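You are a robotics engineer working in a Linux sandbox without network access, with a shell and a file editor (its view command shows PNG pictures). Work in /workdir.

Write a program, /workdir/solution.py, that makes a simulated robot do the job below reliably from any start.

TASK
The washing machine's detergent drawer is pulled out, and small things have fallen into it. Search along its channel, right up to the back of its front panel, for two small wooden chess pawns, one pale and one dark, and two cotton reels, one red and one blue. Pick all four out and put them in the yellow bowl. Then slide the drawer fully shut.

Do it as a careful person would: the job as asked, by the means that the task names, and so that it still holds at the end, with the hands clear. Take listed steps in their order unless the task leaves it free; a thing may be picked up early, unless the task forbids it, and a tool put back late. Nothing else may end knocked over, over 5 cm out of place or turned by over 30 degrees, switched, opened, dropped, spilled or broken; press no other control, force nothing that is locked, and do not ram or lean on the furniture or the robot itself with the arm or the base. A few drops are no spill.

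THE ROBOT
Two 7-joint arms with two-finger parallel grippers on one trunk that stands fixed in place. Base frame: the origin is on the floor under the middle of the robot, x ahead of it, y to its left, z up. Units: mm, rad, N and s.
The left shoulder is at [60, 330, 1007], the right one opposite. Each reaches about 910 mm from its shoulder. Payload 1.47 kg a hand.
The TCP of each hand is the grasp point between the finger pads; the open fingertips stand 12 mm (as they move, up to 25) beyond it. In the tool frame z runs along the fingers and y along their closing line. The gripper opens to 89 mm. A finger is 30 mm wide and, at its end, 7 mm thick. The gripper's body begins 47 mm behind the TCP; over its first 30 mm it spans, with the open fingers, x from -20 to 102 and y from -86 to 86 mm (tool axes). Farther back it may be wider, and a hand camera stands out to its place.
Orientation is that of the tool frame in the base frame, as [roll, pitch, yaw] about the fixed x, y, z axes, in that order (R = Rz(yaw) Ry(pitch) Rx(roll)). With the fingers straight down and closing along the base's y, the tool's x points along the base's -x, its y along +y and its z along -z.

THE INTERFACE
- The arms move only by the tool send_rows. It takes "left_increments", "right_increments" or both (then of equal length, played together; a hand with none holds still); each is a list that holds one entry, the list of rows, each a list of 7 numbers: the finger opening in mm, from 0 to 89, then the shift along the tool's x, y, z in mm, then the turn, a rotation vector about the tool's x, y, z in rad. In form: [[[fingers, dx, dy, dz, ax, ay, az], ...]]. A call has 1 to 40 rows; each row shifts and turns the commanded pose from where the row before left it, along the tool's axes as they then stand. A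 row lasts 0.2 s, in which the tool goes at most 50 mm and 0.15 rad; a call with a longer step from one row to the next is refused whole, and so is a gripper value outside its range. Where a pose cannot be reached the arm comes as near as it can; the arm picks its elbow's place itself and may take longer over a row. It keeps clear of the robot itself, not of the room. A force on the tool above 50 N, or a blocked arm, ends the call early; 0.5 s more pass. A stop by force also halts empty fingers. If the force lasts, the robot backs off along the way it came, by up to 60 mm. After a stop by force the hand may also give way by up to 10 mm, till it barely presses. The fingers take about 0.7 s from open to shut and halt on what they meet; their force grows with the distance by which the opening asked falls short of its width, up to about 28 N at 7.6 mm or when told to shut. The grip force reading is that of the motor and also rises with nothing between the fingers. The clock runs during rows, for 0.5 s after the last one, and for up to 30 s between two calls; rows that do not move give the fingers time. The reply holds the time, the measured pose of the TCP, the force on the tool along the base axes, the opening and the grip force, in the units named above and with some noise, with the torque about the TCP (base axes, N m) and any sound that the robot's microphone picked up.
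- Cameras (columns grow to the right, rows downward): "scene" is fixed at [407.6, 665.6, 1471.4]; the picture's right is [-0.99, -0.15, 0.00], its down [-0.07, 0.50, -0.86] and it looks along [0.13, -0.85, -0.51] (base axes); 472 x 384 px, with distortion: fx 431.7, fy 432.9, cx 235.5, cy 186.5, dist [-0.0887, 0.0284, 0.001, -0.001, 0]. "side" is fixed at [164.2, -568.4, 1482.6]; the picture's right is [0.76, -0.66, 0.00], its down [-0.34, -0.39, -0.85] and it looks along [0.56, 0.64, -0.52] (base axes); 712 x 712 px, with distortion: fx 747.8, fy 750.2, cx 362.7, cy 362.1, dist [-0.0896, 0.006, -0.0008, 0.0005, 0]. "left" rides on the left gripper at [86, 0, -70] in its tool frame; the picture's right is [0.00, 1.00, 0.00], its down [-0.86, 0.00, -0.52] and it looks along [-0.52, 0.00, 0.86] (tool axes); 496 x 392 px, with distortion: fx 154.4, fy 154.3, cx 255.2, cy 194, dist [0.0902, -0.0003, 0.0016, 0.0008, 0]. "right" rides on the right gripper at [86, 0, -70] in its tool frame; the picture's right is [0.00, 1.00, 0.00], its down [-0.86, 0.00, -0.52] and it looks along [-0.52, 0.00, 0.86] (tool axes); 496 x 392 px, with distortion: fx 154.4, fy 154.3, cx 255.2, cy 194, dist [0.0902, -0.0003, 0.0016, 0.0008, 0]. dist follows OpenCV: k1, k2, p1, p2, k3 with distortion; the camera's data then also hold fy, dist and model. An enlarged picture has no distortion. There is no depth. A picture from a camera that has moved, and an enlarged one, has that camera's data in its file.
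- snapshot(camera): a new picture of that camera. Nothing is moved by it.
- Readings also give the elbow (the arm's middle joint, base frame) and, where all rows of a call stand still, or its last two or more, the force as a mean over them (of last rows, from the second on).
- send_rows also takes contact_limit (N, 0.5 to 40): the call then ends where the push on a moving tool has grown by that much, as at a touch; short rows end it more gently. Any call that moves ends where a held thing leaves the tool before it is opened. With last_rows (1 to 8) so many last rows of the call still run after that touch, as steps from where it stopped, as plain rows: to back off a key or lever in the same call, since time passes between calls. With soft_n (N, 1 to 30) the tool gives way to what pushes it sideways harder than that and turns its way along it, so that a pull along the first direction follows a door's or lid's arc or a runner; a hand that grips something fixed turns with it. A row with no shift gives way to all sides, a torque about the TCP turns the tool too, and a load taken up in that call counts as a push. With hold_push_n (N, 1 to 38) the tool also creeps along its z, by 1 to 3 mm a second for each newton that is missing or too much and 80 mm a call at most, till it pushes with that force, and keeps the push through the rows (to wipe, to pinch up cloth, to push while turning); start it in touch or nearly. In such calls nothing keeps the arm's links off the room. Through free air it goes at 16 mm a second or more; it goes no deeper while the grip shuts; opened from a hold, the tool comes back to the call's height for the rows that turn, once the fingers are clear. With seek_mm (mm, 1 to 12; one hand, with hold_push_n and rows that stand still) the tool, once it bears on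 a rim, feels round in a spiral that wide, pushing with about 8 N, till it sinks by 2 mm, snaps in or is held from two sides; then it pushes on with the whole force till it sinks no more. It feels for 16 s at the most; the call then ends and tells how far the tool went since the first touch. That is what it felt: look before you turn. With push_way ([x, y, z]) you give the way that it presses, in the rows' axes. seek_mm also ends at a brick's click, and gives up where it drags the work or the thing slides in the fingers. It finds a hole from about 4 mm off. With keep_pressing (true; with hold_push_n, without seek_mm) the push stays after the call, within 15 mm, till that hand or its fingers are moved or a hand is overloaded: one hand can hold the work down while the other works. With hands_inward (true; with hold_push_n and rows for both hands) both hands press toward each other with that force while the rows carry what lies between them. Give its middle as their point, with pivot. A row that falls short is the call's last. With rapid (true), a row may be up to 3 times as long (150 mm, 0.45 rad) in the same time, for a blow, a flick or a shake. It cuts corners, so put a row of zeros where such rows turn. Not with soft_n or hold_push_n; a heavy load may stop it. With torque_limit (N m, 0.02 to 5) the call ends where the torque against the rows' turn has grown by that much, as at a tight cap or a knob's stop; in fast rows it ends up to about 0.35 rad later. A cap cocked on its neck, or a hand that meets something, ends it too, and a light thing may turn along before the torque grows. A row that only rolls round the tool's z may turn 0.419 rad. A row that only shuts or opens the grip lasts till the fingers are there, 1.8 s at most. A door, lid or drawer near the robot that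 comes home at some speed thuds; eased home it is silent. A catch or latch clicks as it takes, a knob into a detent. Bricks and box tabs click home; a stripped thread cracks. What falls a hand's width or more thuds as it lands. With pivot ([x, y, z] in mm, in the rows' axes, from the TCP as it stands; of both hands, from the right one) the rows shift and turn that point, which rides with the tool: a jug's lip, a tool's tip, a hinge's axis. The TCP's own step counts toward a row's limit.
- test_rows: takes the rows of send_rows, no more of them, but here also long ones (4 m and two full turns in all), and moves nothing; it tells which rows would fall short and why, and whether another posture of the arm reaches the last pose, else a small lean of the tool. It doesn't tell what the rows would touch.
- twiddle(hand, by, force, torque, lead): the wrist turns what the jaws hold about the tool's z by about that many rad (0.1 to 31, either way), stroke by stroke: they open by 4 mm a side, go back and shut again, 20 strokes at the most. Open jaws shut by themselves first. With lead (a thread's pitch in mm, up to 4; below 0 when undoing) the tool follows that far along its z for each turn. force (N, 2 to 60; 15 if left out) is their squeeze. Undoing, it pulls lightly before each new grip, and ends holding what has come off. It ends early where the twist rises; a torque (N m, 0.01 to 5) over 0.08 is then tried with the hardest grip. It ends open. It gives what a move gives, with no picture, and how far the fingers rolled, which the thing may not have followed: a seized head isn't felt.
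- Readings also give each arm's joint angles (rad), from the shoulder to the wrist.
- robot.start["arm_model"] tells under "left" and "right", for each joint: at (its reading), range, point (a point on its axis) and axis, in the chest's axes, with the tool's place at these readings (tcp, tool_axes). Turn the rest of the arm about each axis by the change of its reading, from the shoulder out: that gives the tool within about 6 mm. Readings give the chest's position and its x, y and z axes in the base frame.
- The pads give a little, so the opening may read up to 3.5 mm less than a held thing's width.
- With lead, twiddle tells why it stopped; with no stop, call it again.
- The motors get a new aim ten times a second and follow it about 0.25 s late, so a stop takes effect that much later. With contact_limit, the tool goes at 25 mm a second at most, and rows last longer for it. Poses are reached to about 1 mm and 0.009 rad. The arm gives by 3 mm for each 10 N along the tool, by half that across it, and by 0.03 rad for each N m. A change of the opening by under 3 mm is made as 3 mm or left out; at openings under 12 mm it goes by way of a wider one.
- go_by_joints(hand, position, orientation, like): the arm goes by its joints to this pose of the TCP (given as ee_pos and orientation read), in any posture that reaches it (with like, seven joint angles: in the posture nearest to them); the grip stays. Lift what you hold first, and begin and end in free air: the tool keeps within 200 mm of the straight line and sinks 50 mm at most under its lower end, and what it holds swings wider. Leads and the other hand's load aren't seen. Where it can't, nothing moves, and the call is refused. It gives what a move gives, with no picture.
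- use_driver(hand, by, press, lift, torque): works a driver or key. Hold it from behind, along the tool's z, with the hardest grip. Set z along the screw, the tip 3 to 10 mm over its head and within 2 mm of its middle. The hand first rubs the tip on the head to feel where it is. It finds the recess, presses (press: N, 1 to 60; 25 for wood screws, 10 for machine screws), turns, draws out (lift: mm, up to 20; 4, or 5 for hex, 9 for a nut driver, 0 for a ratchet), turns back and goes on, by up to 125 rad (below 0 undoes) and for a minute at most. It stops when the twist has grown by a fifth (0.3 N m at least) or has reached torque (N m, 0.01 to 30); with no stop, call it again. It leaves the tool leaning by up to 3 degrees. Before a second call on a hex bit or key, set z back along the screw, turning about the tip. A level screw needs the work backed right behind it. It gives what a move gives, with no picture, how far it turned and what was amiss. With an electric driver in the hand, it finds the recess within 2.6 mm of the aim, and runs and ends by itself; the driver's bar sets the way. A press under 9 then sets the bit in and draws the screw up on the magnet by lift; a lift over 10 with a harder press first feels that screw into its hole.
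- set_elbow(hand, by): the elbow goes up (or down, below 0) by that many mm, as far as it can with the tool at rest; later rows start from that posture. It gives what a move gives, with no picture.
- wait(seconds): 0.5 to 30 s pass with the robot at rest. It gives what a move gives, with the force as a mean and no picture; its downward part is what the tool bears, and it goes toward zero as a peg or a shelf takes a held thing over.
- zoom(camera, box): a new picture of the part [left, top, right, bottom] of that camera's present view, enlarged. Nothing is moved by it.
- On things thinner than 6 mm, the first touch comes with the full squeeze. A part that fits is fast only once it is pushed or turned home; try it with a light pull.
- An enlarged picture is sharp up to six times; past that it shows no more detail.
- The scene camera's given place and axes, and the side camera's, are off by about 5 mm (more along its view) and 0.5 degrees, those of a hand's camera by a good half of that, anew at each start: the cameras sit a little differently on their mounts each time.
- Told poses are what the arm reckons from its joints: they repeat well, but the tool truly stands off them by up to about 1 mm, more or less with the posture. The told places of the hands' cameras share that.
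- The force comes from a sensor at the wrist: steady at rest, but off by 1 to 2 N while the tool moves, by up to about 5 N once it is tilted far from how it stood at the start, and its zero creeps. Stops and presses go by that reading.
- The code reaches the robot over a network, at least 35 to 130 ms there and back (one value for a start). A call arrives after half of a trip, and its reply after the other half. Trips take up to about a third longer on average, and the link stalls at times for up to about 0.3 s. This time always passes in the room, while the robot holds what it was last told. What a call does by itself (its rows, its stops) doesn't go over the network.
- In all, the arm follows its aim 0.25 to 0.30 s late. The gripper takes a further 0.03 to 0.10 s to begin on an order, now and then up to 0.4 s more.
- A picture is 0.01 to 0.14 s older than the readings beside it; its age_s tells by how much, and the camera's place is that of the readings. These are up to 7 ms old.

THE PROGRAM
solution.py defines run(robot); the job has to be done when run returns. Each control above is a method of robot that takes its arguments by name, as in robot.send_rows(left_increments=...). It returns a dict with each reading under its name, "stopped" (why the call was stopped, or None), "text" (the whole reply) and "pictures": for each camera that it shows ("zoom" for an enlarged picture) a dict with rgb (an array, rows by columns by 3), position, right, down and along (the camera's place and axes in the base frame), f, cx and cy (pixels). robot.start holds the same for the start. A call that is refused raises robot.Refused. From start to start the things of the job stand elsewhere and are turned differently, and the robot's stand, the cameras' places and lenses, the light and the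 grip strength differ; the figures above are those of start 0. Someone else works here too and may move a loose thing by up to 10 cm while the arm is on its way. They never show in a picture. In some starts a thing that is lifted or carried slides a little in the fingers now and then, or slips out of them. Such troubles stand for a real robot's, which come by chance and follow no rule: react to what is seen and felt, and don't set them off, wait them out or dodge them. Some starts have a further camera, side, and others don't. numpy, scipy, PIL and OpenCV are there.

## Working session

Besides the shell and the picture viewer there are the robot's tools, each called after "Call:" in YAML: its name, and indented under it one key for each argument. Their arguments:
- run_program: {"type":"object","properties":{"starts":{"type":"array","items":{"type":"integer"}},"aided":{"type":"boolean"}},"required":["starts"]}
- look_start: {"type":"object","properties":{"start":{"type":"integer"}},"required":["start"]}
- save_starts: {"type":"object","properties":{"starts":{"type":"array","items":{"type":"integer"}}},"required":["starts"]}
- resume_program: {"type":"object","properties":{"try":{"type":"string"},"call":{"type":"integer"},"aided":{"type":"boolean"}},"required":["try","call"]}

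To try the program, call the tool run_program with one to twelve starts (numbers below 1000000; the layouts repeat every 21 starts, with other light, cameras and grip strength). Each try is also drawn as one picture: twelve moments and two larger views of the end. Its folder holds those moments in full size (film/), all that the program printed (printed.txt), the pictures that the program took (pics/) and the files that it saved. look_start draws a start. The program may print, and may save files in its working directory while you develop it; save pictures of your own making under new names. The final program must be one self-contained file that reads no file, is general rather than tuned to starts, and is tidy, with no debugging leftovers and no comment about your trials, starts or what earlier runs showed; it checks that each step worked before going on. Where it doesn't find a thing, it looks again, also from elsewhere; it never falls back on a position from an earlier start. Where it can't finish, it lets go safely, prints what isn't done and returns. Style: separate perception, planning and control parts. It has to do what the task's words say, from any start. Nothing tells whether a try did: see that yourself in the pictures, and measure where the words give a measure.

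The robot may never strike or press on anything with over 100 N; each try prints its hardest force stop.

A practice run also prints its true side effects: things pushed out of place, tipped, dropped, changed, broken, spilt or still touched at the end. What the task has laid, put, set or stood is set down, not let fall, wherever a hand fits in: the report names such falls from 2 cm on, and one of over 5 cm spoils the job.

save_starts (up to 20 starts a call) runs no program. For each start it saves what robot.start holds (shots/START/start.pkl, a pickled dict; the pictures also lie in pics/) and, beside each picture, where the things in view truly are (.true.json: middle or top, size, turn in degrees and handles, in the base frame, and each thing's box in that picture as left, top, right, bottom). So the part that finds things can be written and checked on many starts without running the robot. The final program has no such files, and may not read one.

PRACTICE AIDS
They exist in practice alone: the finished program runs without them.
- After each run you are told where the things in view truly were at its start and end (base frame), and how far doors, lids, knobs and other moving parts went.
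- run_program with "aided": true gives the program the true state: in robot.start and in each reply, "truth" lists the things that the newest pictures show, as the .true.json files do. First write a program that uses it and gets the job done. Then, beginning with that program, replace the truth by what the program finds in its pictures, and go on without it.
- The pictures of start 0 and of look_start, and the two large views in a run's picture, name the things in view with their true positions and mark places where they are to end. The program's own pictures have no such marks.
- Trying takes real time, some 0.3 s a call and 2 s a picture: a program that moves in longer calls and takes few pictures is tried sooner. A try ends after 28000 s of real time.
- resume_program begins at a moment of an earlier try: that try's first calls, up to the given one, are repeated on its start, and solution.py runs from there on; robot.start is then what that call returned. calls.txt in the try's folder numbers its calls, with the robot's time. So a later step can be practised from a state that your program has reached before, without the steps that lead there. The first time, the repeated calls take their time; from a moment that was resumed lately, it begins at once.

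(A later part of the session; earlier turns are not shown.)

View /workdir/pics/m.png

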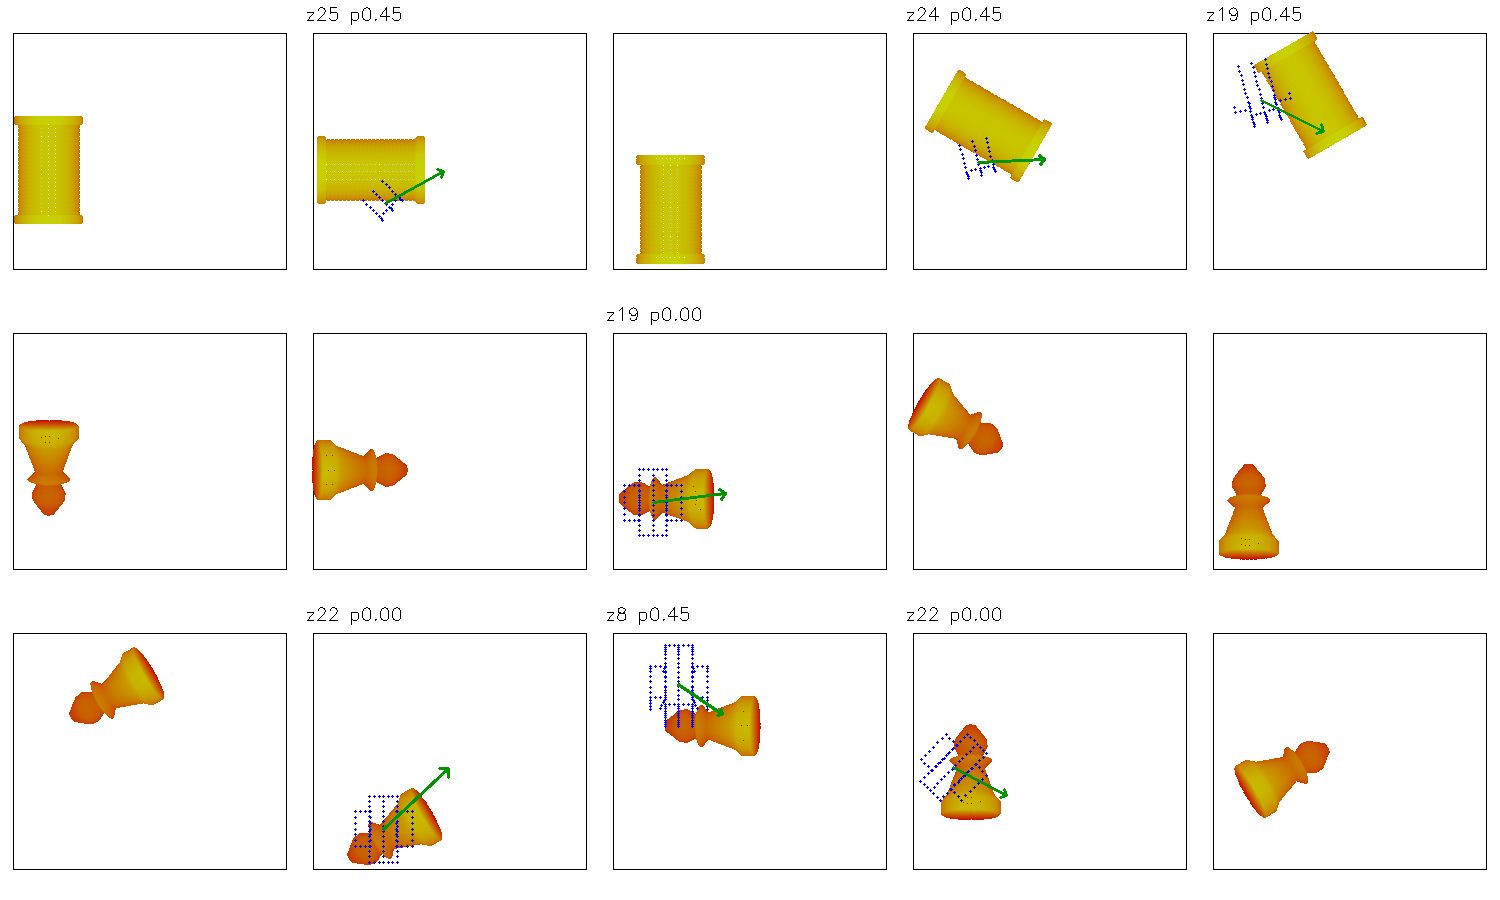

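```bash
cd /workdir && ls && cat mk.sh && wc -l src/*.py && cat src/a_head.py src/b_shapes.py
```

```text
body.py
cal.pkl
data.py
final.py
final_v034.py
fl.sh
geo.py
kin.py
lg.sh
lib.py
lines.py
mk.sh
mont.py
odd.sh
pics
pre.py
rect.py
refcal.pkl
refcal.py
runs
shots
solution.py
src
start0
sub.py
summ.py
summ2.py
t1.py
t10.py
t11.py
t12.py
t13.py
t14.py
t15.py
t16.py
t17.py
t18.py
t19.py
t2.py
t20.py
t3.py
t5.py
t6.py
t7.py
t8.py
t9.py
tplan.py
#!/bin/bash
cd /workdir; cat src/{a_head,b_shapes,c1_see,c2_items,d_plan,e_control,f_job}.py > final.py
cp final.py solution.py; for x in "$@"; do cat src/$x.py >> solution.py; done
python -c "import ast;ast.parse(open('solution.py').read())" && wc -l final.py
   27 src/a_head.py
  201 src/b_shapes.py
  179 src/c1_see.py
  234 src/c2_items.py
  267 src/d_plan.py
  140 src/e_control.py
  444 src/f_job.py
  144 src/t_job.py
   33 src/t_tap.py
   61 src/z_collect.py
   58 src/z_dev.py
   21 src/z_fault.py
   17 src/z_fault2.py
 1826 total
"""Empty the washing machine's detergent drawer into the yellow bowl, then shut it.

Parts: shapes (what the things and the hand look like), perception (where they
are), planning (where the hand fits), control (moving the arm) and the job.
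Units are mm, rad and N; positions are in the robot's base frame unless noted.
"""
from collections import Counter
from contextlib import suppress
from dataclasses import dataclass, replace
from functools import lru_cache
from itertools import product
from typing import Callable

import cv2
import numpy as np
from numpy.lib.stride_tricks import sliding_window_view
from scipy.ndimage import gaussian_filter1d
from scipy.optimize import least_squares
from scipy.spatial.transform import Rotation

UP = np.array([0.0, 0.0, 1.0])


class Trouble(Exception):
    """A step failed in a way that trying again does not mend."""


# =============================================================================
# Shapes
# =============================================================================

# The drawer, in its own frame: u runs from the back of the front panel into the
# machine, v to the left of the channel's middle line, z up from the floor.
CHANNEL_FLOOR, WALL_TOP, WALL_THICK = 760.0, 811.0, 3.0
CHANNEL_HALF, CHANNEL_START = 62.0, 5.0
PANEL_TOP, PANEL_THICK, PANEL_SIDES = 828.0, 16.5, (-81.5, 86.5)
WORKTOP, WORKTOP_UNDERSIDE, WORKTOP_DEPTH = 910.0, 870.0, 560.0
LINTEL, LINTEL_SETBACK = 836.0, 3.5     # the machine's front over the channel, behind the worktop's edge
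SHUT_SETBACK = 0.7                      # the front of the shut panel, behind that edge

# The bowl's inside as (radius, height over its foot).
BOWL_INSIDE = np.array([(0, 7), (36, 7), (42, 12), (47, 16), (53, 22), (58, 30),
                        (62, 40), (66, 52), (68, 59), (72, 59)], float)
BOWL_RIM, BOWL_HEIGHT, BOWL_FLOOR = 68.5, 58.5, WORKTOP + BOWL_INSIDE[0, 1]

# Pawns and reels are turned shapes, given as (height along the axis, radius).
PAWN = np.array([(0, 13), (5, 13), (8, 10.3), (21, 5.5), (24.3, 9), (26, 4.5),
                 (31, 7), (34, 6.6), (40, 2)], float)
REEL = np.array([(0, 15), (3, 15), (3.01, 13.3), (44.99, 13.3), (45, 15), (48, 15)], float)
PAWN_LYING = np.radians(101)            # how far its axis then leans from the vertical
PROFILES = {"pale pawn": PAWN, "dark pawn": PAWN, "red reel": REEL, "blue reel": REEL}

PAD_HALF, PAD_LENGTH = 15.0, 40.0


def turn(angle):
    """Rotation about the vertical."""
    c, s = np.cos(angle), np.sin(angle)
    return np.array([[c, -s, 0], [s, c, 0], [0, 0, 1]])


def bearing(vector):
    return float(np.arctan2(vector[1], vector[0]))


def level(angle):
    return np.array([np.cos(angle), np.sin(angle), 0.0])


def apart(one, other):
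    """The distance between points as seen from above."""
    return np.linalg.norm((one - other)[..., :2], axis=-1)


@dataclass(frozen=True)
class Pose:
    """A pose of the tool with its fingers' closing line level.

    The fingers point down, tipped by pitch toward the compass angle heading.
    """
    position: np.ndarray
    heading: float
    pitch: float

    @property
    def axes(self):
        c, s = np.cos(self.pitch), np.sin(self.pitch)
        return turn(self.heading) @ np.array([[-c, 0, s], [0, 1, 0], [-s, 0, -c]])

    def shifted(self, by):
        return replace(self, position=self.position + by)

    def at_height(self, z):
        return self.shifted((z - self.position[2]) * UP)


@dataclass(frozen=True)
class Drawer:
    """Where the drawer's frame lies, and the u of the worktop's edge in it."""
    origin: np.ndarray
    heading: float
    edge: float

    def to_base(self, points):
        return self.origin + np.asarray(points, float) @ turn(self.heading).T

    def to_own(self, points):
        return (np.asarray(points, float) - self.origin) @ turn(self.heading)

    @property
    def edge_point(self):
        return self.to_base((self.edge, 0, 0))

    @property
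    def middle(self):
        return self.to_base((self.edge / 2, 0, 0))

    def slid_in(self, by):
        return Drawer(self.to_base((by, 0, 0)), self.heading, self.edge - by)

    def holds(self, point):
        """Whether a point is over the open part of the channel."""
        u, v, _ = self.to_own(point)
        return bool(CHANNEL_START < u < self.edge and abs(v) < CHANNEL_HALF)


@dataclass(frozen=True)
class Item:
    """A pawn or reel: the middle of its foot and the direction of its axis."""
    name: str
    foot: np.ndarray
    axis: np.ndarray

    @property
    def profile(self):
        return PROFILES[self.name]

    @property
    def middle(self):
        return self.foot + self.axis * self.profile[-1, 0] / 2

    @property
    def upright(self):
        return self.axis[2] > 0.8

    def rings(self, profile, count):
        """Points on circles round the axis, one circle for each (height, radius)."""
        side = np.cross(self.axis, [1.0, 0, 0] if self.upright else UP)
        side /= np.linalg.norm(side)
        angle = np.linspace(0, 2 * np.pi, count, endpoint=False)[:, None]
        circle = np.cos(angle) * side + np.sin(angle) * np.cross(self.axis, side)
        return self.foot + profile[:, 0, None, None] * self.axis + profile[:, 1, None, None] * circle

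    def surface(self, spacing):
        """Points all over the surface, the two ends included."""
        outline = np.vstack([(0, 0), self.profile, (self.profile[-1, 0], 0)])
        dense = np.vstack([line(a, b, spacing) for a, b in zip(outline, outline[1:])])
        return self.rings(dense, int(2 * np.pi * self.profile[:, 1].max() / spacing)).reshape(-1, 3)

    def overlap(self, other):
        """Roughly how deeply two items would be inside each other."""
        def core(item):
            heights = item.profile[-1, 0] * np.array([0.28, 0.5, 0.72])
            return item.foot + heights[:, None] * item.axis, np.interp(heights, *item.profile.T)

        (centres, sizes), (other_centres, other_sizes) = core(self), core(other)
        distances = np.linalg.norm(centres[:, None] - other_centres, axis=2)
        return max((sizes[:, None] + other_sizes - distances).max(), 0.0)

    def moved(self, rotation, shift):
        return Item(self.name, rotation @ self.foot + shift, rotation @ self.axis)


def line(start, end, spacing):
    start, end = np.asarray(start, float), np.asarray(end, float)
    return np.linspace(start, end, int(np.linalg.norm(end - start) / spacing) + 2)


def prism(outline, spacing):
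    """Points on the edges of a solid given by two matching loops of corners."""
    near, far = np.asarray(outline, float)
    edges = [*zip(near, np.roll(near, 1, 0)), *zip(far, np.roll(far, 1, 0)), *zip(near, far)]
    return np.vstack([line(a, b, spacing) for a, b in edges])


def across_x(half_width, corners, spacing):
    return prism([[(x, y, z) for y, z in corners] for x in (-half_width, half_width)], spacing)


def across_y(half_width, corners, spacing):
    return prism([[(x, y, z) for x, z in corners] for y in (-half_width, half_width)], spacing)


def knuckle_angle(gap):
    return np.arcsin((gap / 2 - 9) / 55)


def fingertip(gap):
    """How far the fingertips stand beyond the TCP at this opening."""
    return 55 * np.cos(knuckle_angle(gap)) - 30.3


@lru_cache(maxsize=None)
def finger_points(gap):
    """The edges of both pads and their ribs, in the tool frame."""
    y, z = gap / 2, fingertip(gap)
    pad = across_x(PAD_HALF, [(y, z), (y + 6.2, z), (y + 6.2, z - PAD_LENGTH), (y, z - PAD_LENGTH)], 2.5)
    rib = across_x(8, [(y + 6, z - 7.5), (y + 13, z - 7.5), (y + 13, z - PAD_LENGTH)], 3)
    one = np.vstack([pad, rib])
    return np.vstack([one, one * (1, -1, 1)])


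@lru_cache(maxsize=None)
def body_points(gap):
    """The edges of the linkage, the housing and the camera, in the tool frame."""
    y, z, bend = gap / 2, fingertip(gap), knuckle_angle(gap) + 0.48
    elbow = (35 + 56 * np.sin(bend), 56 * np.cos(bend) - 91)
    link = np.vstack([
        across_x(14, [(y + 4, z - 40), (y + 17, z - 42), (y + 18, z - 50), (14, -50)], 4),
        across_x(9, [(y + 15, z - 40), (y + 32, z - 56), (y + 33, z - 64)], 4),
        across_x(6, [(y + 32, z - 56), elbow, (50, -85)], 4)])
    housing = [(-18, -47), (25, -47), (31, -80), (40, -160), (-40, -160), (-26, -80)]
    return np.vstack([
        link, link * (1, -1, 1), across_y(50, housing, 8), across_y(20, housing, 8),
        across_y(16, [(-56, -80), (-26, -80), (-32, -120), (-56, -120)], 6),
        across_y(13, [(73, -77), (93, -65), (107, -87), (88, -99)], 5)])
```

```bash
cd /workdir && cat src/d_plan.py
```

```text
# =============================================================================
# Planning
# =============================================================================

class Relief:
    """The height of everything near one place. The hand always comes straight down."""

    CELL, SIZE = 0.5, 960

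    def __init__(self, around, drawer, bowl, items):
        self.around, self.grown = around, {}
        self.to_cells = turn(drawer.heading)[:, :2] / self.CELL
        steps = (np.arange(self.SIZE) - self.SIZE // 2) * self.CELL
        u, v, _ = drawer.to_own(around)
        self.heights = furniture_height(*np.meshgrid(u + steps, v + steps, indexing="ij"),
                                        drawer, bowl).astype(np.float32)
        for item in items:
            if apart(item.middle, around) < 190:
                points = item.surface(0.35)
                np.maximum.at(self.heights.reshape(-1), self.cells(points), points[:, 2])

    def strides(self, offsets):
        return np.rint(offsets @ self.to_cells).astype(int) @ (self.SIZE, 1)

    def cells(self, points):
        return self.strides(points - self.around) + (self.SIZE + 1) * (self.SIZE // 2)

    def lowest(self, points, places, clearance):
        """For each place, the least z to which the points may be lowered there."""
        if clearance not in self.grown:
            size = 2 * round(clearance / self.CELL) + 1
            disc = cv2.getStructuringElement(cv2.MORPH_ELLIPSE, (size, size))
            self.grown[clearance] = cv2.dilate(self.heights, disc) + min(clearance, 2.0)
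        under = self.grown[clearance].take(self.cells(places)[:, None] + self.strides(points), mode="clip")
        return (under - points[:, 2].astype(np.float32)).max(axis=1)

    def lowest_hand(self, axes, gap, places, clearance):
        return np.maximum(self.lowest(finger_points(gap) @ axes.T, places, clearance),
                          self.lowest(body_points(gap) @ axes.T, places, clearance + 2))


def furniture_height(u, v, drawer, bowl):
    """The height of the drawer, the worktop and the bowl, if one is given, at (u, v)."""
    z = np.full(np.shape(u), CHANNEL_FLOOR)
    z[(u >= 0) & (np.abs(v) <= CHANNEL_HALF + WALL_THICK)
      & ((u <= CHANNEL_START) | (np.abs(v) >= CHANNEL_HALF))] = WALL_TOP
    z[(u >= -PANEL_THICK) & (u <= 0) & (v >= PANEL_SIDES[0]) & (v <= PANEL_SIDES[1])] = PANEL_TOP
    z[u >= drawer.edge] = WORKTOP
    if bowl is None:
        return z
    centre = drawer.to_own(bowl)
    radius = np.hypot(u - centre[0], v - centre[1])
    return np.where(radius <= BOWL_INSIDE[-1, 0], WORKTOP + np.interp(radius, *BOWL_INSIDE.T), z)


@dataclass(frozen=True)
class Grasp:
    pose: Pose
    opening: float
    width: float
    clearance: float
    bite: float     # how far the gripped spot lies inside the pads' edges
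    merit: float
    run_up: float = 0.0     # how far short the hand comes down, to go the rest on the level

    @property
    def landing(self):
        return self.pose.shifted(-self.run_up * level(self.pose.heading))

    @property
    def firm(self):
        return self.bite >= 6.0 and self.clearance >= 2.0 and self.width > 15


def grip_sites(item, headings):
    """Where an item can be pinched: (spot, width, useful depth, tool headings, worth)."""
    def along(height):
        return item.foot + item.axis * height

    reel = item.profile is REEL
    if item.upright:
        if reel:
            return [(along(45), 30.0, 20.0, headings, 0.0)]
        return [(along(24.3), 18.0, 13.0, headings, 0.0), (along(32), 14.0, 6.0, headings, -1.0)]
    lie = bearing(item.axis)

    def near(offset, spread):
        turned = [lie + offset + k * np.pi + d for k in range(-2, 3) for d in (-spread, 0, spread)]
        return [h for h in turned if headings[0] <= h <= headings[-1]]

    if reel:
        return [(along(24), 28.0, 12.0, near(0, 0.12), 0.0),
                (along(12), 29.0, 12.0, near(0, 0.12), -1.0),
                (along(36), 29.0, 12.0, near(0, 0.12), -1.0),
                (along(24), 48.0, 12.0, near(np.pi / 2, 0.1), -1.0)]
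    return [(along(4), 26.0, 11.0, near(0, 0.2), 0.0), (along(24.3), 18.0, 8.0, near(0, 0.2), -0.5),
            (along(19), 42.5, 8.0, near(np.pi / 2, 0.1), -2.0)]


def plan_grasps(item, relief, headings, pitches, best_heading, best_pitch):
    """Grasps that fit, the best first: deep, centred and with room round the fingers."""
    grasps = []
    offsets = np.arange(-18, 18.1, 1.5)
    for clearance in (4.0, 3.0, 2.0, 1.5):
        for spot, width, depth, site_headings, worth in grip_sites(item, headings):
            opening, tip = width + 2 * clearance + 1.5, fingertip(width)
            for heading in site_headings:
                for pitch in pitches:
                    axes = Pose(spot, heading, pitch).axes
                    wanted = spot - axes[:, 2] * (tip - depth) + offsets[:, None] * axes[:, 0]
                    floor = relief.lowest_hand(axes, opening, wanted, clearance) + tip - fingertip(opening)
                    places = np.column_stack([wanted[:, :2], np.maximum(wanted[:, 2], floor)])
                    x, _, z = ((spot - places) @ axes).T
                    bite = np.minimum(PAD_HALF - np.abs(x), tip - z)
                    merit = (np.minimum(bite, 9) + 0.15 * (tip - z) - 0.08 * np.abs(x) + worth
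                             - 6 / clearance - 1.5 * abs(heading - best_heading)
                             - 2.5 * abs(pitch - best_pitch))
                    k = np.argmax(merit)
                    if bite[k] >= 2.5:
                        grasps.append(Grasp(Pose(places[k], heading, pitch), opening, width,
                                            clearance, bite[k], merit[k]))
        if clearance <= 3 and any(g.bite >= 8 for g in grasps):
            break
    return sorted(grasps, key=lambda g: -g.merit)


def beside_bowl(item, grasps, bowl):
    """Those grasps that keep off the bowl's outside, with the run-up they need to get in under its rim."""
    fitting, surface = [], item.surface(4.0)
    for grasp in grasps:
        pose = grasp.pose
        hand = pose.position + np.vstack([finger_points(grasp.opening), body_points(grasp.opening)]) @ pose.axes.T
        hand = hand[hand[:, 2] < WORKTOP + BOWL_HEIGHT + 5]
        outside = np.interp(hand[:, 2] - WORKTOP + 5, BOWL_INSIDE[1:, 1], BOWL_INSIDE[1:, 0]) + 6
        for run_up in range(0, 61, 10):
            centre = bowl + run_up * level(pose.heading)
            if np.any(apart(hand, centre) < outside):
                break
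            if apart(np.vstack([hand, surface]), centre).min() > BOWL_INSIDE[-1, 0] + 5:
                fitting.append(replace(grasp, run_up=run_up, merit=grasp.merit - 0.02 * run_up))
                break
    return sorted(fitting, key=lambda g: -g.merit)


def way_into_open(item, others, drawer, most):
    """The shift, by up to so much along and across the channel, that best makes room for the fingers."""
    spots = grid(item.middle, most, most, 2, drawer.heading)
    u, v, _ = drawer.to_own(spots).T
    way = np.linalg.norm(spots - item.middle, axis=1)
    reach = np.ptp(drawer.to_own(item.surface(4.0)), axis=0) / 2
    room = 21 if item.upright else 40
    cramped = (np.maximum(reach[0] + min(room, 28) - u, 0) + 0.6 * np.maximum(u - (drawer.edge - 15 - room), 0)
               + np.maximum(np.abs(v) - (CHANNEL_HALF - reach[1] - room), 0))
    for other in others:
        cramped += np.maximum(38 - np.linalg.norm(spots - other.middle, axis=1), 0)
    return spots[np.argmin(cramped + 0.3 * way + 100 * (way < 10))] - item.middle


def plan_pushes(item, others, drawer, relief, headings):
    """Ways to push a lying item out into the open with the side of the shut fingertips.

    The relief must not hold the item itself. Each way is (starting pose, shift), the best first.
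    """
    with_item, pushes, step = Relief(item.middle, drawer, None, [item]), [], 1.5
    heaviest = item.middle - 10 * item.axis * (item.profile is PAWN)
    wanted = way_into_open(item, others, drawer, 30)
    for veer in (0, -0.5, 0.5):
        forward, length = level(bearing(wanted) + veer), np.linalg.norm(wanted) * np.cos(veer)
        track, count = heaviest + np.arange(-45, 60, step)[:, None] * forward, round(length / step) + 2
        for heading, pitch, aside in product(headings, (0.0, 0.15, 0.3, 0.45), (0, -6, 6)):
            axes = Pose(heaviest, heading, pitch).axes
            places = track + aside * np.cross(UP, forward) - axes[:, 2] * fingertip(0)
            fingers = finger_points(0) @ axes.T
            over = with_item.lowest(fingers, places, 1.5)
            over[over <= relief.lowest(fingers, places, 1.5)] = 0
            floor = sliding_window_view(relief.lowest_hand(axes, 0, places, 2.0), count + 1).max(axis=1)
            heights = np.maximum(over[:len(floor)], floor)
            ahead = sliding_window_view(over[1:], 8)[:len(floor)] - heights[:, None]
            catch = ahead.max(axis=1) * (ahead[:, 0] > 0)       # how far the item rises right before the fingertips
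            k = np.argmax(catch)
            if catch[k] > 5.5:
                merit = (min(catch[k], 14) + 5 * abs(axes[:, 1] @ forward) - 0.3 * abs(aside)
                         - 8 * abs(veer) - 3 * pitch - 2 * abs(heading - drawer.heading))
                pushes.append((merit, Pose(places[k], heading, pitch).at_height(heights[k]), count * step * forward))
    return [(pose, shift) for _, pose, shift in sorted(pushes, key=lambda push: -push[0])]


def plan_drags(item, others, drawer, relief, headings):
    """Ways to draw an item out into the open with the shut fingertips on its top.

    The relief must not hold the item itself. Each way is (touching pose, shift), the best first.
    """
    shift = way_into_open(item, others, drawer, 18)
    points = item.surface(1.0)
    top = points[points[:, 2] > points[:, 2].max() - 0.4]
    flat, forward = item.upright and item.profile is REEL, shift / np.linalg.norm(shift)
    wanted = top.mean(axis=0) - 8 * forward * flat
    spots = wanted[None]
    if flat:    # touched ahead of its middle, a standing reel would tip rather than slide
        offsets = grid(np.zeros(3), 10, 10, 2, drawer.heading)
        spots = top.mean(axis=0) + offsets[(np.linalg.norm(offsets, axis=1) < 11) & (offsets @ forward < 1)]
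    drags = []
    for heading in headings:
        for pitch in (0.0, 0.3, 0.45, 0.6, 0.75):
            axes = Pose(wanted, heading, pitch).axes
            for x in ([PAD_HALF] if pitch else [-9, -5, 0, 5, 9]):
                places = spots - axes @ (x, 0, fingertip(0))
                for clearance in (4.0, 2.0):
                    floor = np.max([relief.lowest_hand(axes, 0, places + share * shift, clearance)
                                    for share in (0, 0.5, 1)], axis=0)
                    cost = (np.linalg.norm(spots - wanted, axis=1) + (2 if flat else 10) * pitch
                            + 0.15 * abs(x) + 3 * abs(heading - drawer.heading) - 2 * clearance)
                    cost[floor > places[:, 2] - 1] = np.inf
                    if np.isfinite(cost.min()):
                        drags.append((cost.min(), Pose(places[cost.argmin()], heading, pitch)))
    return [(pose, shift) for _, pose in sorted(drags, key=lambda d: d[0])]


def place_in_bowl(item, contents, bowl, heading):
    """Where an item should go so that the fingers fit in for the rest: pawns in one file, reels in another."""
    ahead = -1 if any(other.profile is item.profile for other in contents) else 1
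    return bowl + turn(heading) @ ((17 * ahead, 17, 0) if item.profile is REEL else (15 * ahead, -25, 0))


def plan_setting_down(held, release_gap, ways, wanted, relief, blocked):
    """Ways to set the held item down in the bowl, the lowest and roomiest first: (its height there, pose).

    The item is given in the tool frame, the ways are poses over the bowl's middle,
    and blocked lists (spot, height) where the hand has stopped short before.
    """
    plans = []
    for way in ways:
        spots = grid(way.position, 42, 42, 3, way.heading)
        spots = spots[apart(spots, way.position) < 43]
        item = held.moved(way.axes, np.zeros(3))
        points, places = item.surface(3.0), spots - item.middle
        rest = relief.lowest(points, places, 0.0)
        z = np.maximum(rest, relief.lowest_hand(way.axes, release_gap, places, 2.0))
        height = z + points[:, 2].min() - BOWL_FLOOR
        for spot, least in blocked:
            height = np.maximum(height, least * (apart(spots, spot) < 13))
        crowding = sum(np.minimum(relief.lowest(points, places, room) - 2 - rest, 15) for room in (2.0, 5.0))
        cost = (0.7 * height + 3 * np.maximum(height - 19, 0) + 0.3 * (z - rest) + 0.1 * crowding
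                + 0.6 * apart(spots, wanted) + 6 * way.pitch + 20 * min(1 - abs(item.axis[2]), abs(item.axis[2])))
        ahead = (spots - way.position) @ level(way.heading)
        for k in {np.argmin(cost + 1000 * (ahead > reach)) for reach in (45, 10, -12)}:
            plans.append((cost[k], height[k], replace(way, position=np.append(places[k, :2], z[k]))))
    return [(height, pose) for _, height, pose in sorted(plans, key=lambda plan: plan[0])]


def grid(centre, half_u, half_v, step, heading):
    u, v = np.meshgrid(np.arange(-half_u, half_u + 0.1, step), np.arange(-half_v, half_v + 0.1, step))
    return centre + np.column_stack([u.ravel(), v.ravel(), 0 * u.ravel()]) @ turn(heading).T


def lifted(pose, gap, held=None):
    """The pose straight over this one in which the hand and its load pass over everything."""
    points = [finger_points(gap), body_points(gap)] + ([held.surface(4.0)] if held else [])
    return pose.at_height(WORKTOP + BOWL_HEIGHT + 20 - (np.vstack(points) @ pose.axes[2]).min())


def at_panel(drawer, pitch, past):
    """The pose in which the shut fingertips stand that far past the front of the drawer's panel."""
    ahead = (finger_points(0) @ Pose(UP, 0.0, pitch).axes[0]).max()
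    return Pose(drawer.to_base((past - PANEL_THICK - ahead, 0, PANEL_TOP - 8)), drawer.heading, pitch)
```

```bash
cd /workdir && cat src/f_job.py
```

```text
# =============================================================================
# The job
# =============================================================================

# Where the left hand's camera looks into the drawer from, in the drawer's frame:
# (position, heading, pitch). For the right hand they are mirrored.
HOME = ((20, -80, 1085), 0.5, 0.0)
MEASURING_VIEWS = [((0, 0, 1180), 0.1, -0.2), ((50, -130, 1085), 1.5, 0.0), ((0, 90, 1085), -0.5, 0.0)]
CHANNEL_VIEWS = [HOME, ((20, 80, 1085), -0.1, 0.0)]
DEEP_VIEWS = [((-90, 40, 1060), 0.0, 0.45), ((-90, -40, 1060), 0.2, 0.45)]


class Job:
    def __init__(self, robot):
        self.eyes = [Eye(robot, Arm(robot, hand)) for hand in ("left", "right")]
        self.eye, self.arm = self.eyes[0], self.eyes[0].arm
        self.drawer = self.drawn_out = self.bowl = None
        self.contents = {}      # the items in the bowl as they were last seen or set down, by name
        self.in_sight = set()   # the names of those that the last look into the bowl showed
        self.held = None        # the item between the fingers, in the tool frame
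        self.taken_at = None    # the pose in which it was gripped
        self.slipped = None     # the name of an item that has just slipped out of the fingers
        self.tries = Counter()
        self.shut = False

    @property
    def missing(self):
        return [name for name in PROFILES if name not in self.contents]

    def do(self):
        self.get_ready()
        self.drawer = self.survey("the drawer", (400, 0, WALL_TOP), 0.0,
                                  lambda view, centre: find_drawer_roughly(view, centre, 330))
        self.bowl = self.survey("the yellow bowl", (700, 0, WORKTOP), 0.45,
                                lambda view, centre: find_bowl([view], centre, 400))
        self.choose_arm()
        self.measure_drawer()
        self.empty_drawer()
        self.shut_drawer()

    # ---- finding one's way -------------------------------------------------

    def get_ready(self):
        """Unwind an arm that starts far from a good posture."""
        for arm in (eye.arm for eye in self.eyes):
            if np.abs(arm.joints - arm.GOOD_POSTURE).max() > 2:
                arm.unwind(Pose(arm.shoulder + (290, -110 * arm.side, 240), 0.0, 0.0))

    def survey(self, what, centre, pitch, finder):
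        """Look over the room ahead with either hand, from one place after another, till something shows."""
        for ahead, aside, look_aside in ((290, -160, 0), (360, -20, 250), (200, -200, 0), (420, -200, 0)):
            for eye in self.eyes:
                arm = eye.arm
                arm.go(Pose(arm.shoulder + (ahead, aside * arm.side, 210), 0.0, pitch), within=10)
                middle = centre + np.array([0, look_aside * arm.side, 0])
                found = finder(eye.look(middle, 330), middle)
                if found is not None:
                    return found
        raise Trouble(f"{what} was not found")

    def choose_arm(self):
        """Work with the nearer arm and take the other out of its way."""
        self.eye, idle = sorted(self.eyes, key=lambda eye: apart(eye.arm.shoulder, self.bowl)
                                + 0.3 * apart(eye.arm.shoulder, self.drawer.origin))
        self.arm, idle = self.eye.arm, idle.arm
        idle.go(Pose(idle.shoulder + (230, 50 * idle.side, 275), 0.6 * idle.side, 0.0), within=10)

    def go_to_station(self, station):
        position, heading, pitch = station
        self.eye.go(self.drawer.to_base(np.multiply(position, (1, self.arm.side, 1))),
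                    self.drawer.heading + heading * self.arm.side, pitch)
        if station == HOME:
            self.arm.keep_posture()

    def drawer_views(self, stations, radius, u=58):
        views = []
        for station in stations:
            self.go_to_station(station)
            views.append(self.eye.look(self.drawer.to_base((u, 0, WALL_TOP - 10)), radius))
        return views

    def measure_drawer(self):
        """Find how the hand's camera sits on its mount, and with that exactly where the drawer is."""
        stations = MEASURING_VIEWS + CHANNEL_VIEWS
        for first in range(4):
            views = self.drawer_views(stations[first:] + stations[:first], 140, u=70)
            error = calibrate(views, self.drawer)
            if error is None:
                continue
            self.eye.mount_error = error
            views = [view.correct(error) for view in views]
            drawer = find_drawer(views, self.drawer.middle, *find_worktop_edge(views, self.drawer.middle))
            if drawer:
                self.drawer = self.drawn_out = drawer
                return
        raise Trouble("the drawer could not be measured")

    def search_channel(self, names):
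        """The named items that are in the channel. Notes if the drawer has slid."""
        views = self.drawer_views(CHANNEL_VIEWS, 95)
        drawer = find_drawer(views, self.drawer.middle, self.drawer.heading, self.drawer.edge_point)
        if drawer and abs(drawer.edge - self.drawer.edge) > 2.2:
            self.drawer = self.drawn_out.slid_in(self.drawn_out.edge - drawer.edge)
        items = find_in_channel(names, views, self.drawer)
        if len(items) < len(names):
            items = find_in_channel(names, views + self.drawer_views(DEEP_VIEWS, 95, u=85), self.drawer)
        return items

    def views_round(self, centre, radius, lefts):
        """Views of a part of the worktop from so far to its left, and from as steeply above as the arm reaches."""
        outward, views = bearing(centre - self.arm.shoulder), []
        for left in lefts:
            heading = outward + 0.35 * self.arm.side - left / 350 * (abs(left) > 100)
            for back, pitch in ((40, 0.0), (40, 0.3), (50, 0.6), (70, 0.8), (130, 0.8), (230, 0.8)):
                pose = Pose(centre + turn(outward) @ (-back, left, 0), heading, pitch).at_height(WORKTOP + 220)
                if self.arm.reaches(pose):
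                    self.arm.go(pose, within=10)
                    break
            views.append(self.eye.look(centre + 30 * UP, radius))
        return views

    def bowl_is_at(self, bowl):
        shift, self.bowl = bowl - self.bowl, bowl
        self.contents = {name: item.moved(np.eye(3), shift) for name, item in self.contents.items()}

    def look_into_bowl(self, strays=()):
        """Find the bowl anew and what lies in it, with a second look if something does not show."""
        for radius, aside in ((105, 50), (220, 140), (105, 50), (350, 180), (105, 90), (105, 120)):
            views = self.views_round(self.bowl, radius, (aside, -aside))
            bowl = find_bowl(views, self.bowl, radius)
            if bowl is not None:
                close = apart(bowl, self.bowl) < 25 and radius < 200
                self.bowl_is_at(bowl)
                if close:
                    break
        else:
            raise Trouble("the yellow bowl was lost from sight")
        names = sorted({*self.contents, *strays})
        items = find_items(names, views, in_bowl(self.bowl))
        if len(items) < len(names):
            items = find_items(names, views + self.views_round(self.bowl, 105, (140, -140)), in_bowl(self.bowl))
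        self.contents.update(items)
        self.in_sight = set(items)

    def search_worktop(self, names):
        """Named items that have fallen on the worktop, along the way to the bowl or beside it."""
        place, across = on_worktop(self.drawer, self.bowl), level(self.drawer.heading + np.pi / 2)
        way = line(self.drawer.to_base((self.drawer.edge + 100, 0, WORKTOP)), self.bowl, 200)
        self.arm.grip(0.0)
        for aside, lefts in ((0, (120, 0, -120)), (170, (70, -70)), (-170, (70, -70))):
            views = [view for k, centre in enumerate(way)
                     for view in self.views_round(centre + aside * across, 230, lefts[::(-1) ** k])]
            self.go_to_station(HOME)
            for name, item in find_items(names, views, place).items():
                items = find_items(names, self.views_round(item.middle - 20 * UP, 100, (110, -110, 0)), place)
                if name in items:
                    return items
        return {}

    # ---- taking the items out ----------------------------------------------

    def empty_drawer(self):
        """Look, take one step and look again, till the bowl has all four items and the channel none."""
        for _ in range(80):
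            items = self.search_channel(self.missing or list(PROFILES))
            self.not_in_bowl(items)
            slipped, self.slipped = self.slipped, None
            if slipped in self.missing and slipped not in items:
                self.recover([slipped])
            elif items:
                self.work_in_channel(items)
            elif self.missing and self.tries["jog for the unseen"] < 3 * self.tries["search"]:
                self.tries["jog for the unseen"] += 1
                self.jog_drawer()
            elif not self.recover([name for name in PROFILES if name not in self.in_sight]):
                if not self.missing:
                    return
                self.tries["search"] += 1
                if self.tries["search"] == 3:
                    break
        raise Trouble("something could not be found or reached")

    def not_in_bowl(self, names):
        self.contents = {name: item for name, item in self.contents.items() if name not in names}
        self.in_sight -= set(names)

    def grasps_in_channel(self, items):
        """Pairs of item and grasp, the best first. Pawns are preferred: they need more room in the bowl."""
        headings = self.drawer.heading + np.radians(np.arange(-90, 91, 7.5))
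        pitches, rated = np.radians(np.arange(-10, 46, 5)), []
        for item in items:
            failures = self.tries[item.name, "grasp"]
            grasps = plan_grasps(item, Relief(item.middle, self.drawer, self.bowl, items), headings, pitches,
                                 self.drawer.heading + 0.5 * np.sin(2 * failures), 0.3)
            rated += [(grasp.merit + 4 * (item.profile is PAWN) - 2 * failures, item, grasp) for grasp in grasps[:15]]
        return [(item, grasp) for _, item, grasp in sorted(rated, key=lambda entry: -entry[0])]

    def work_in_channel(self, items):
        """One step: take what can be gripped firmly, or else make an item easier to grip."""
        grasps = self.grasps_in_channel(items.values())
        if self.fetch([(item, grasp) for item, grasp in grasps
                       if grasp.firm and self.tries[item.name, "grasp"] < 3 + self.tries[item.name, "shift"]]):
            return
        room = {name: self.drawer.edge - self.drawer.to_own(item.middle)[0] for name, item in items.items()}
        may_jog = self.tries["jog"] < 24
        if any(self.shift(items[name], items.values())
               for name in sorted(items, key=lambda name: self.tries[name, "shift"])
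               if self.tries[name, "shift"] < 14 and (room[name] > 26 or not may_jog)):
            return
        if may_jog and min(room.values()) < 32:
            self.jog_drawer()
        elif not self.fetch([(item, grasp) for item, grasp in grasps if self.tries[item.name, "grasp"] < 10]):
            raise Trouble("the fingers cannot get at the " + " or the ".join(items))

    def recover(self, names):
        """Look for these in the bowl, then on the worktop. Returns whether it went to fetch one from there."""
        if names:
            self.look_into_bowl(names)
        strays = [name for name in names if name not in self.in_sight]
        items = self.search_worktop(strays) if strays else {}
        self.not_in_bowl(items)
        for item in items.values():
            way, failures = self.reaching_for(item.middle), self.tries[item.name, "grasp"]
            if way is None or failures >= 10:
                continue
            grasps = plan_grasps(item, Relief(item.middle, self.drawer, None, items.values()),
                                 np.sort(way.heading + self.arm.side * np.arange(-1.2, 2.3, 0.15)),
                                 np.arange(way.pitch, max(way.pitch + 0.3, 1.0), 0.12),
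                                 way.heading + 0.5 * np.sin(2 * failures), way.pitch + 0.1)
            if self.fetch([(item, grasp) for grasp in beside_bowl(item, grasps, self.bowl)[:80]]):
                return True
        return False

    def fetch(self, candidates):
        """Try to bring an item to the bowl with the first grasp in reach. Returns whether there was one."""
        for item, grasp in candidates:
            if self.arm.reaches(lifted(grasp.landing, grasp.opening), grasp.landing, grasp.pose):
                self.tries[item.name, "grasp"] += 1
                if self.pick(item, grasp) and self.hover_over_bowl(grasp.width):
                    self.set_in_bowl(grasp.width)
                    self.look_into_bowl([item.name])
                return True
        return False

    def descend(self, pose, gap, short_by=0.0):
        """Come straight down on a pose, feeling the way for the last part. Returns whether nothing was met."""
        arm = self.arm
        arm.asked_gap = gap
        if not (arm.go(lifted(pose, gap)) and arm.go(pose.at_height(min(arm.position[2], pose.position[2] + 55)),
                                                    speed=100, within=0.6)):
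            return False
        goal = pose.shifted(short_by * UP)
        arm.move(goal, speed=20, touch=5)
        return bool(np.linalg.norm(arm.position - goal.position) < 2.5)

    def rise(self):
        self.arm.move(lifted(self.arm.pose, round(self.arm.gap), self.held), speed=120)

    def still_holding(self):
        if self.held and self.arm.gap < 6:
            print(f"The {self.held.name} has slipped out of the fingers.")
            self.slipped, self.held = self.held.name, None
        return self.held is not None

    def pick(self, item, grasp):
        arm = self.arm
        if self.descend(grasp.landing, grasp.opening):
            if grasp.run_up:
                arm.move(grasp.pose, speed=15, touch=3)
            arm.grip(0.0)
            if max(grasp.width - 7, 8) < arm.gap < grasp.width + 3:
                held = item.moved(arm.axes.T, -arm.axes.T @ arm.position)
                self.held, self.taken_at = held.moved(np.eye(3), -held.middle * (0, 1, 0)), arm.pose
            else:
                arm.grip(grasp.opening)
            if grasp.run_up:
                arm.move(grasp.landing.shifted(0.3 * grasp.run_up * UP), speed=30)
        self.rise()
        return self.still_holding()

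    def shift(self, item, items):
        """Move an item away from the walls with the shut fingertips. Returns whether there was a way to.

        A lying item is pushed from the side if there is room; otherwise it is drawn along by its top.
        """
        others = [other for other in items if other is not item]
        relief = Relief(item.middle, self.drawer, self.bowl, others)
        headings = self.drawer.heading + np.radians(np.arange(-90, 91, 15))
        for plan, act in [(plan_pushes, self.push)] * (not item.upright) + [(plan_drags, self.drag)]:
            for pose, shift in plan(item, others, self.drawer, relief, headings)[:12]:
                if self.arm.reaches(lifted(pose, 0), pose):
                    self.tries[item.name, "shift"] += 1
                    act(pose, shift)
                    self.rise()
                    return True
        return False

    def push(self, pose, shift):
        if self.descend(pose, 0.0):
            self.arm.move(pose.shifted(shift), speed=8, touch=6)
            self.arm.move(self.arm.pose.shifted(-2 * shift / np.linalg.norm(shift)))

    def drag(self, pose, shift):
        arm = self.arm
        if self.descend(pose, 0.0, short_by=6) and arm.move(pose.shifted(-5 * UP), speed=4, touch=2):
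            pressing = pose.at_height(arm.position[2] - 0.8)
            arm.move(pressing, speed=10)
            arm.move(pressing.shifted(shift), speed=8, touch=10)

    def jog_drawer(self):
        """Bring what is under the worktop forward: nudge the drawer in under it, and ease the drawer out again."""
        arm, drawer, stroke = self.arm, self.drawer, 45
        self.tries["jog"] += 1
        for steps, pitch in (((20, 40, 50, 14, 4), 0.5), ((20, 40, 50, 14, 4), 0.2), ((35, 45, 10), 0.2)):
            start = at_panel(drawer, pitch, stroke - sum(steps))
            if arm.reaches(lifted(start, 0), start, at_panel(drawer, pitch, stroke)):
                break
        if self.descend(start, 0.0):
            arm.stroke(level(drawer.heading), steps)
            arm.move(arm.pose.shifted(-15 * level(drawer.heading)))
        self.rise()
        hook = Pose(drawer.to_base((stroke + 24, 0, PANEL_TOP + 12)), drawer.heading, 0.2)
        if self.descend(hook, 0.0):
            arm.move(replace(hook, position=self.drawn_out.to_base((10.5, 0, PANEL_TOP + 12))), speed=25, touch=38)
            arm.move(arm.pose.shifted(10 * level(drawer.heading)), speed=40)
        self.rise()

    # ---- putting them in the bowl ------------------------------------------

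    def reaching_for(self, point):
        """The steepest pose, over a point of the worktop, from which the hand gets down to it, or None."""
        heading = bearing(point - self.arm.shoulder) + 0.35 * self.arm.side
        for pitch in np.arange(0, 1.25, 0.1):
            pose = Pose(point, heading, float(pitch))
            if self.arm.reaches(pose.at_height(WORKTOP + 130), pose.at_height(WORKTOP + 35)):
                return pose
        return None

    def hover_over_bowl(self, gap):
        """Carry the item over the bowl and see that the bowl is still there. Returns whether it is still held."""
        arm = self.arm
        inland = self.drawer.edge + 30 - self.drawer.to_own(arm.position)[0]
        if inland > 0:
            arm.move(arm.pose.shifted(inland * level(self.drawer.heading)), speed=100)
        for _ in range(4):
            if not self.still_holding():
                return False
            way = self.reaching_for(self.bowl - 12 * level(bearing(self.bowl - arm.shoulder)))
            if way is None:
                raise Trouble("the bowl is out of reach")
            arm.move(lifted(way, gap, self.held), speed=100)
            if not self.still_holding():
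                return False
            bowl = find_bowl([self.eye.look(self.bowl + BOWL_HEIGHT * UP, 110)], self.bowl, 30)
            if bowl is not None and apart(bowl, self.bowl) < 25:
                if apart(bowl, self.bowl) > 4:
                    self.bowl_is_at(bowl)
                return True
            self.look_into_bowl()
        raise Trouble("the bowl is not where it was seen")

    def set_in_bowl(self, gap):
        """Lower the held item onto a free spot in the bowl. Let go unless another spot promises to be lower."""
        arm, over, blocked, height = self.arm, self.arm.pose, [], np.inf
        ways = [Pose(self.bowl, over.heading + swing * arm.side, over.pitch + more)
                for swing in (-0.45, 0, 0.45, 0.9) for more in (0, 0.1, 0.2, 0.3)]
        wanted = place_in_bowl(self.held, self.contents.values(), self.bowl, over.heading)
        relief = Relief(self.bowl, self.drawer, self.bowl, self.contents.values())
        for low_enough in (14, 16, 19, 22, 26, 30, 35, 40, 46):
            plans = plan_setting_down(self.held, gap + 4, ways, wanted, relief, blocked)
            for promised, pose in plans:
                if arm.reaches(lifted(pose, gap, self.held), pose.shifted(-6 * UP)):
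                    break
            else:
                raise Trouble("the hand does not reach into the bowl")
            if height < min(promised + 4, 44):
                break
            if blocked:
                self.rise()
            if arm.go(lifted(pose, gap, self.held), speed=100, within=1.5) and self.still_holding():
                arm.move(pose.shifted(-6 * UP), speed=20, touch=3)
            if not self.still_holding():
                return self.rise()
            item = self.held.moved(arm.axes, arm.position)
            height = item.surface(3.0)[:, 2].min() - BOWL_FLOOR
            if height < low_enough:
                break
            blocked.append((pose.position + pose.axes @ self.held.middle, height))
        else:
            raise Trouble("there is no room in the bowl")
        self.contents[item.name] = item
        self.let_go()

    def let_go(self):
        self.held = None
        self.arm.grip(min(self.arm.gap + 7, 89.0))
        self.rise()

    # ---- the end -----------------------------------------------------------

    def shut_drawer(self):
        """Push the panel home, and feel that it has stayed flush with the machine."""
        arm, drawer, pitch = self.arm, self.drawer, 0.5
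        travel = drawer.edge + SHUT_SETBACK + PANEL_THICK
        if not self.descend(at_panel(drawer, pitch, -20), 0.0):
            raise Trouble("the hand did not get in front of the drawer")
        arm.move(at_panel(drawer, pitch, travel - 10), speed=25, touch=38)
        home, proud = at_panel(drawer, pitch, travel), np.inf
        for force, beyond in ((30, 11), (40, 14), (40, 14)):
            arm.move(at_panel(drawer, pitch, travel + beyond), speed=5, touch=force)
            arm.move(arm.pose.shifted(-10 * level(drawer.heading)), speed=40)
            arm.move(at_panel(drawer, pitch, travel + 3), speed=4, touch=3)
            before, proud = proud, (home.position - arm.position) @ level(drawer.heading)
            self.shut = proud < 1.8 or (proud < 4 and abs(proud - before) < 0.6)
            if self.shut:
                break
        arm.move(arm.pose.shifted(-60 * level(drawer.heading)), speed=100)
        self.rise()
        if not self.shut:
            raise Trouble("the drawer will not go home")

    def stop_safely(self):
        """Lift the hand clear, and set whatever it holds back down where it was taken."""
        if self.arm.position[2] < WORKTOP + 2 * BOWL_HEIGHT:
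            self.rise()
        if self.still_holding():
            self.arm.go(lifted(self.taken_at, round(self.arm.gap), self.held), speed=100, within=1.5)
            self.arm.move(self.taken_at, speed=25, touch=3)
            self.let_go()

    def left_undone(self):
        undone = [f"the {name} is not in the bowl" for name in self.missing]
        return undone if self.shut else undone + ["the drawer is not shut"]


def run(robot):
    job = Job(robot)
    try:
        job.do()
        print("Done: both pawns and both reels are in the bowl, and the drawer is shut.")
    except (Trouble, robot.Refused) as trouble:
        job.stop_safely()
        print(f"Stopped, because {trouble}. Not done: {'; '.join(job.left_undone())}.")
```

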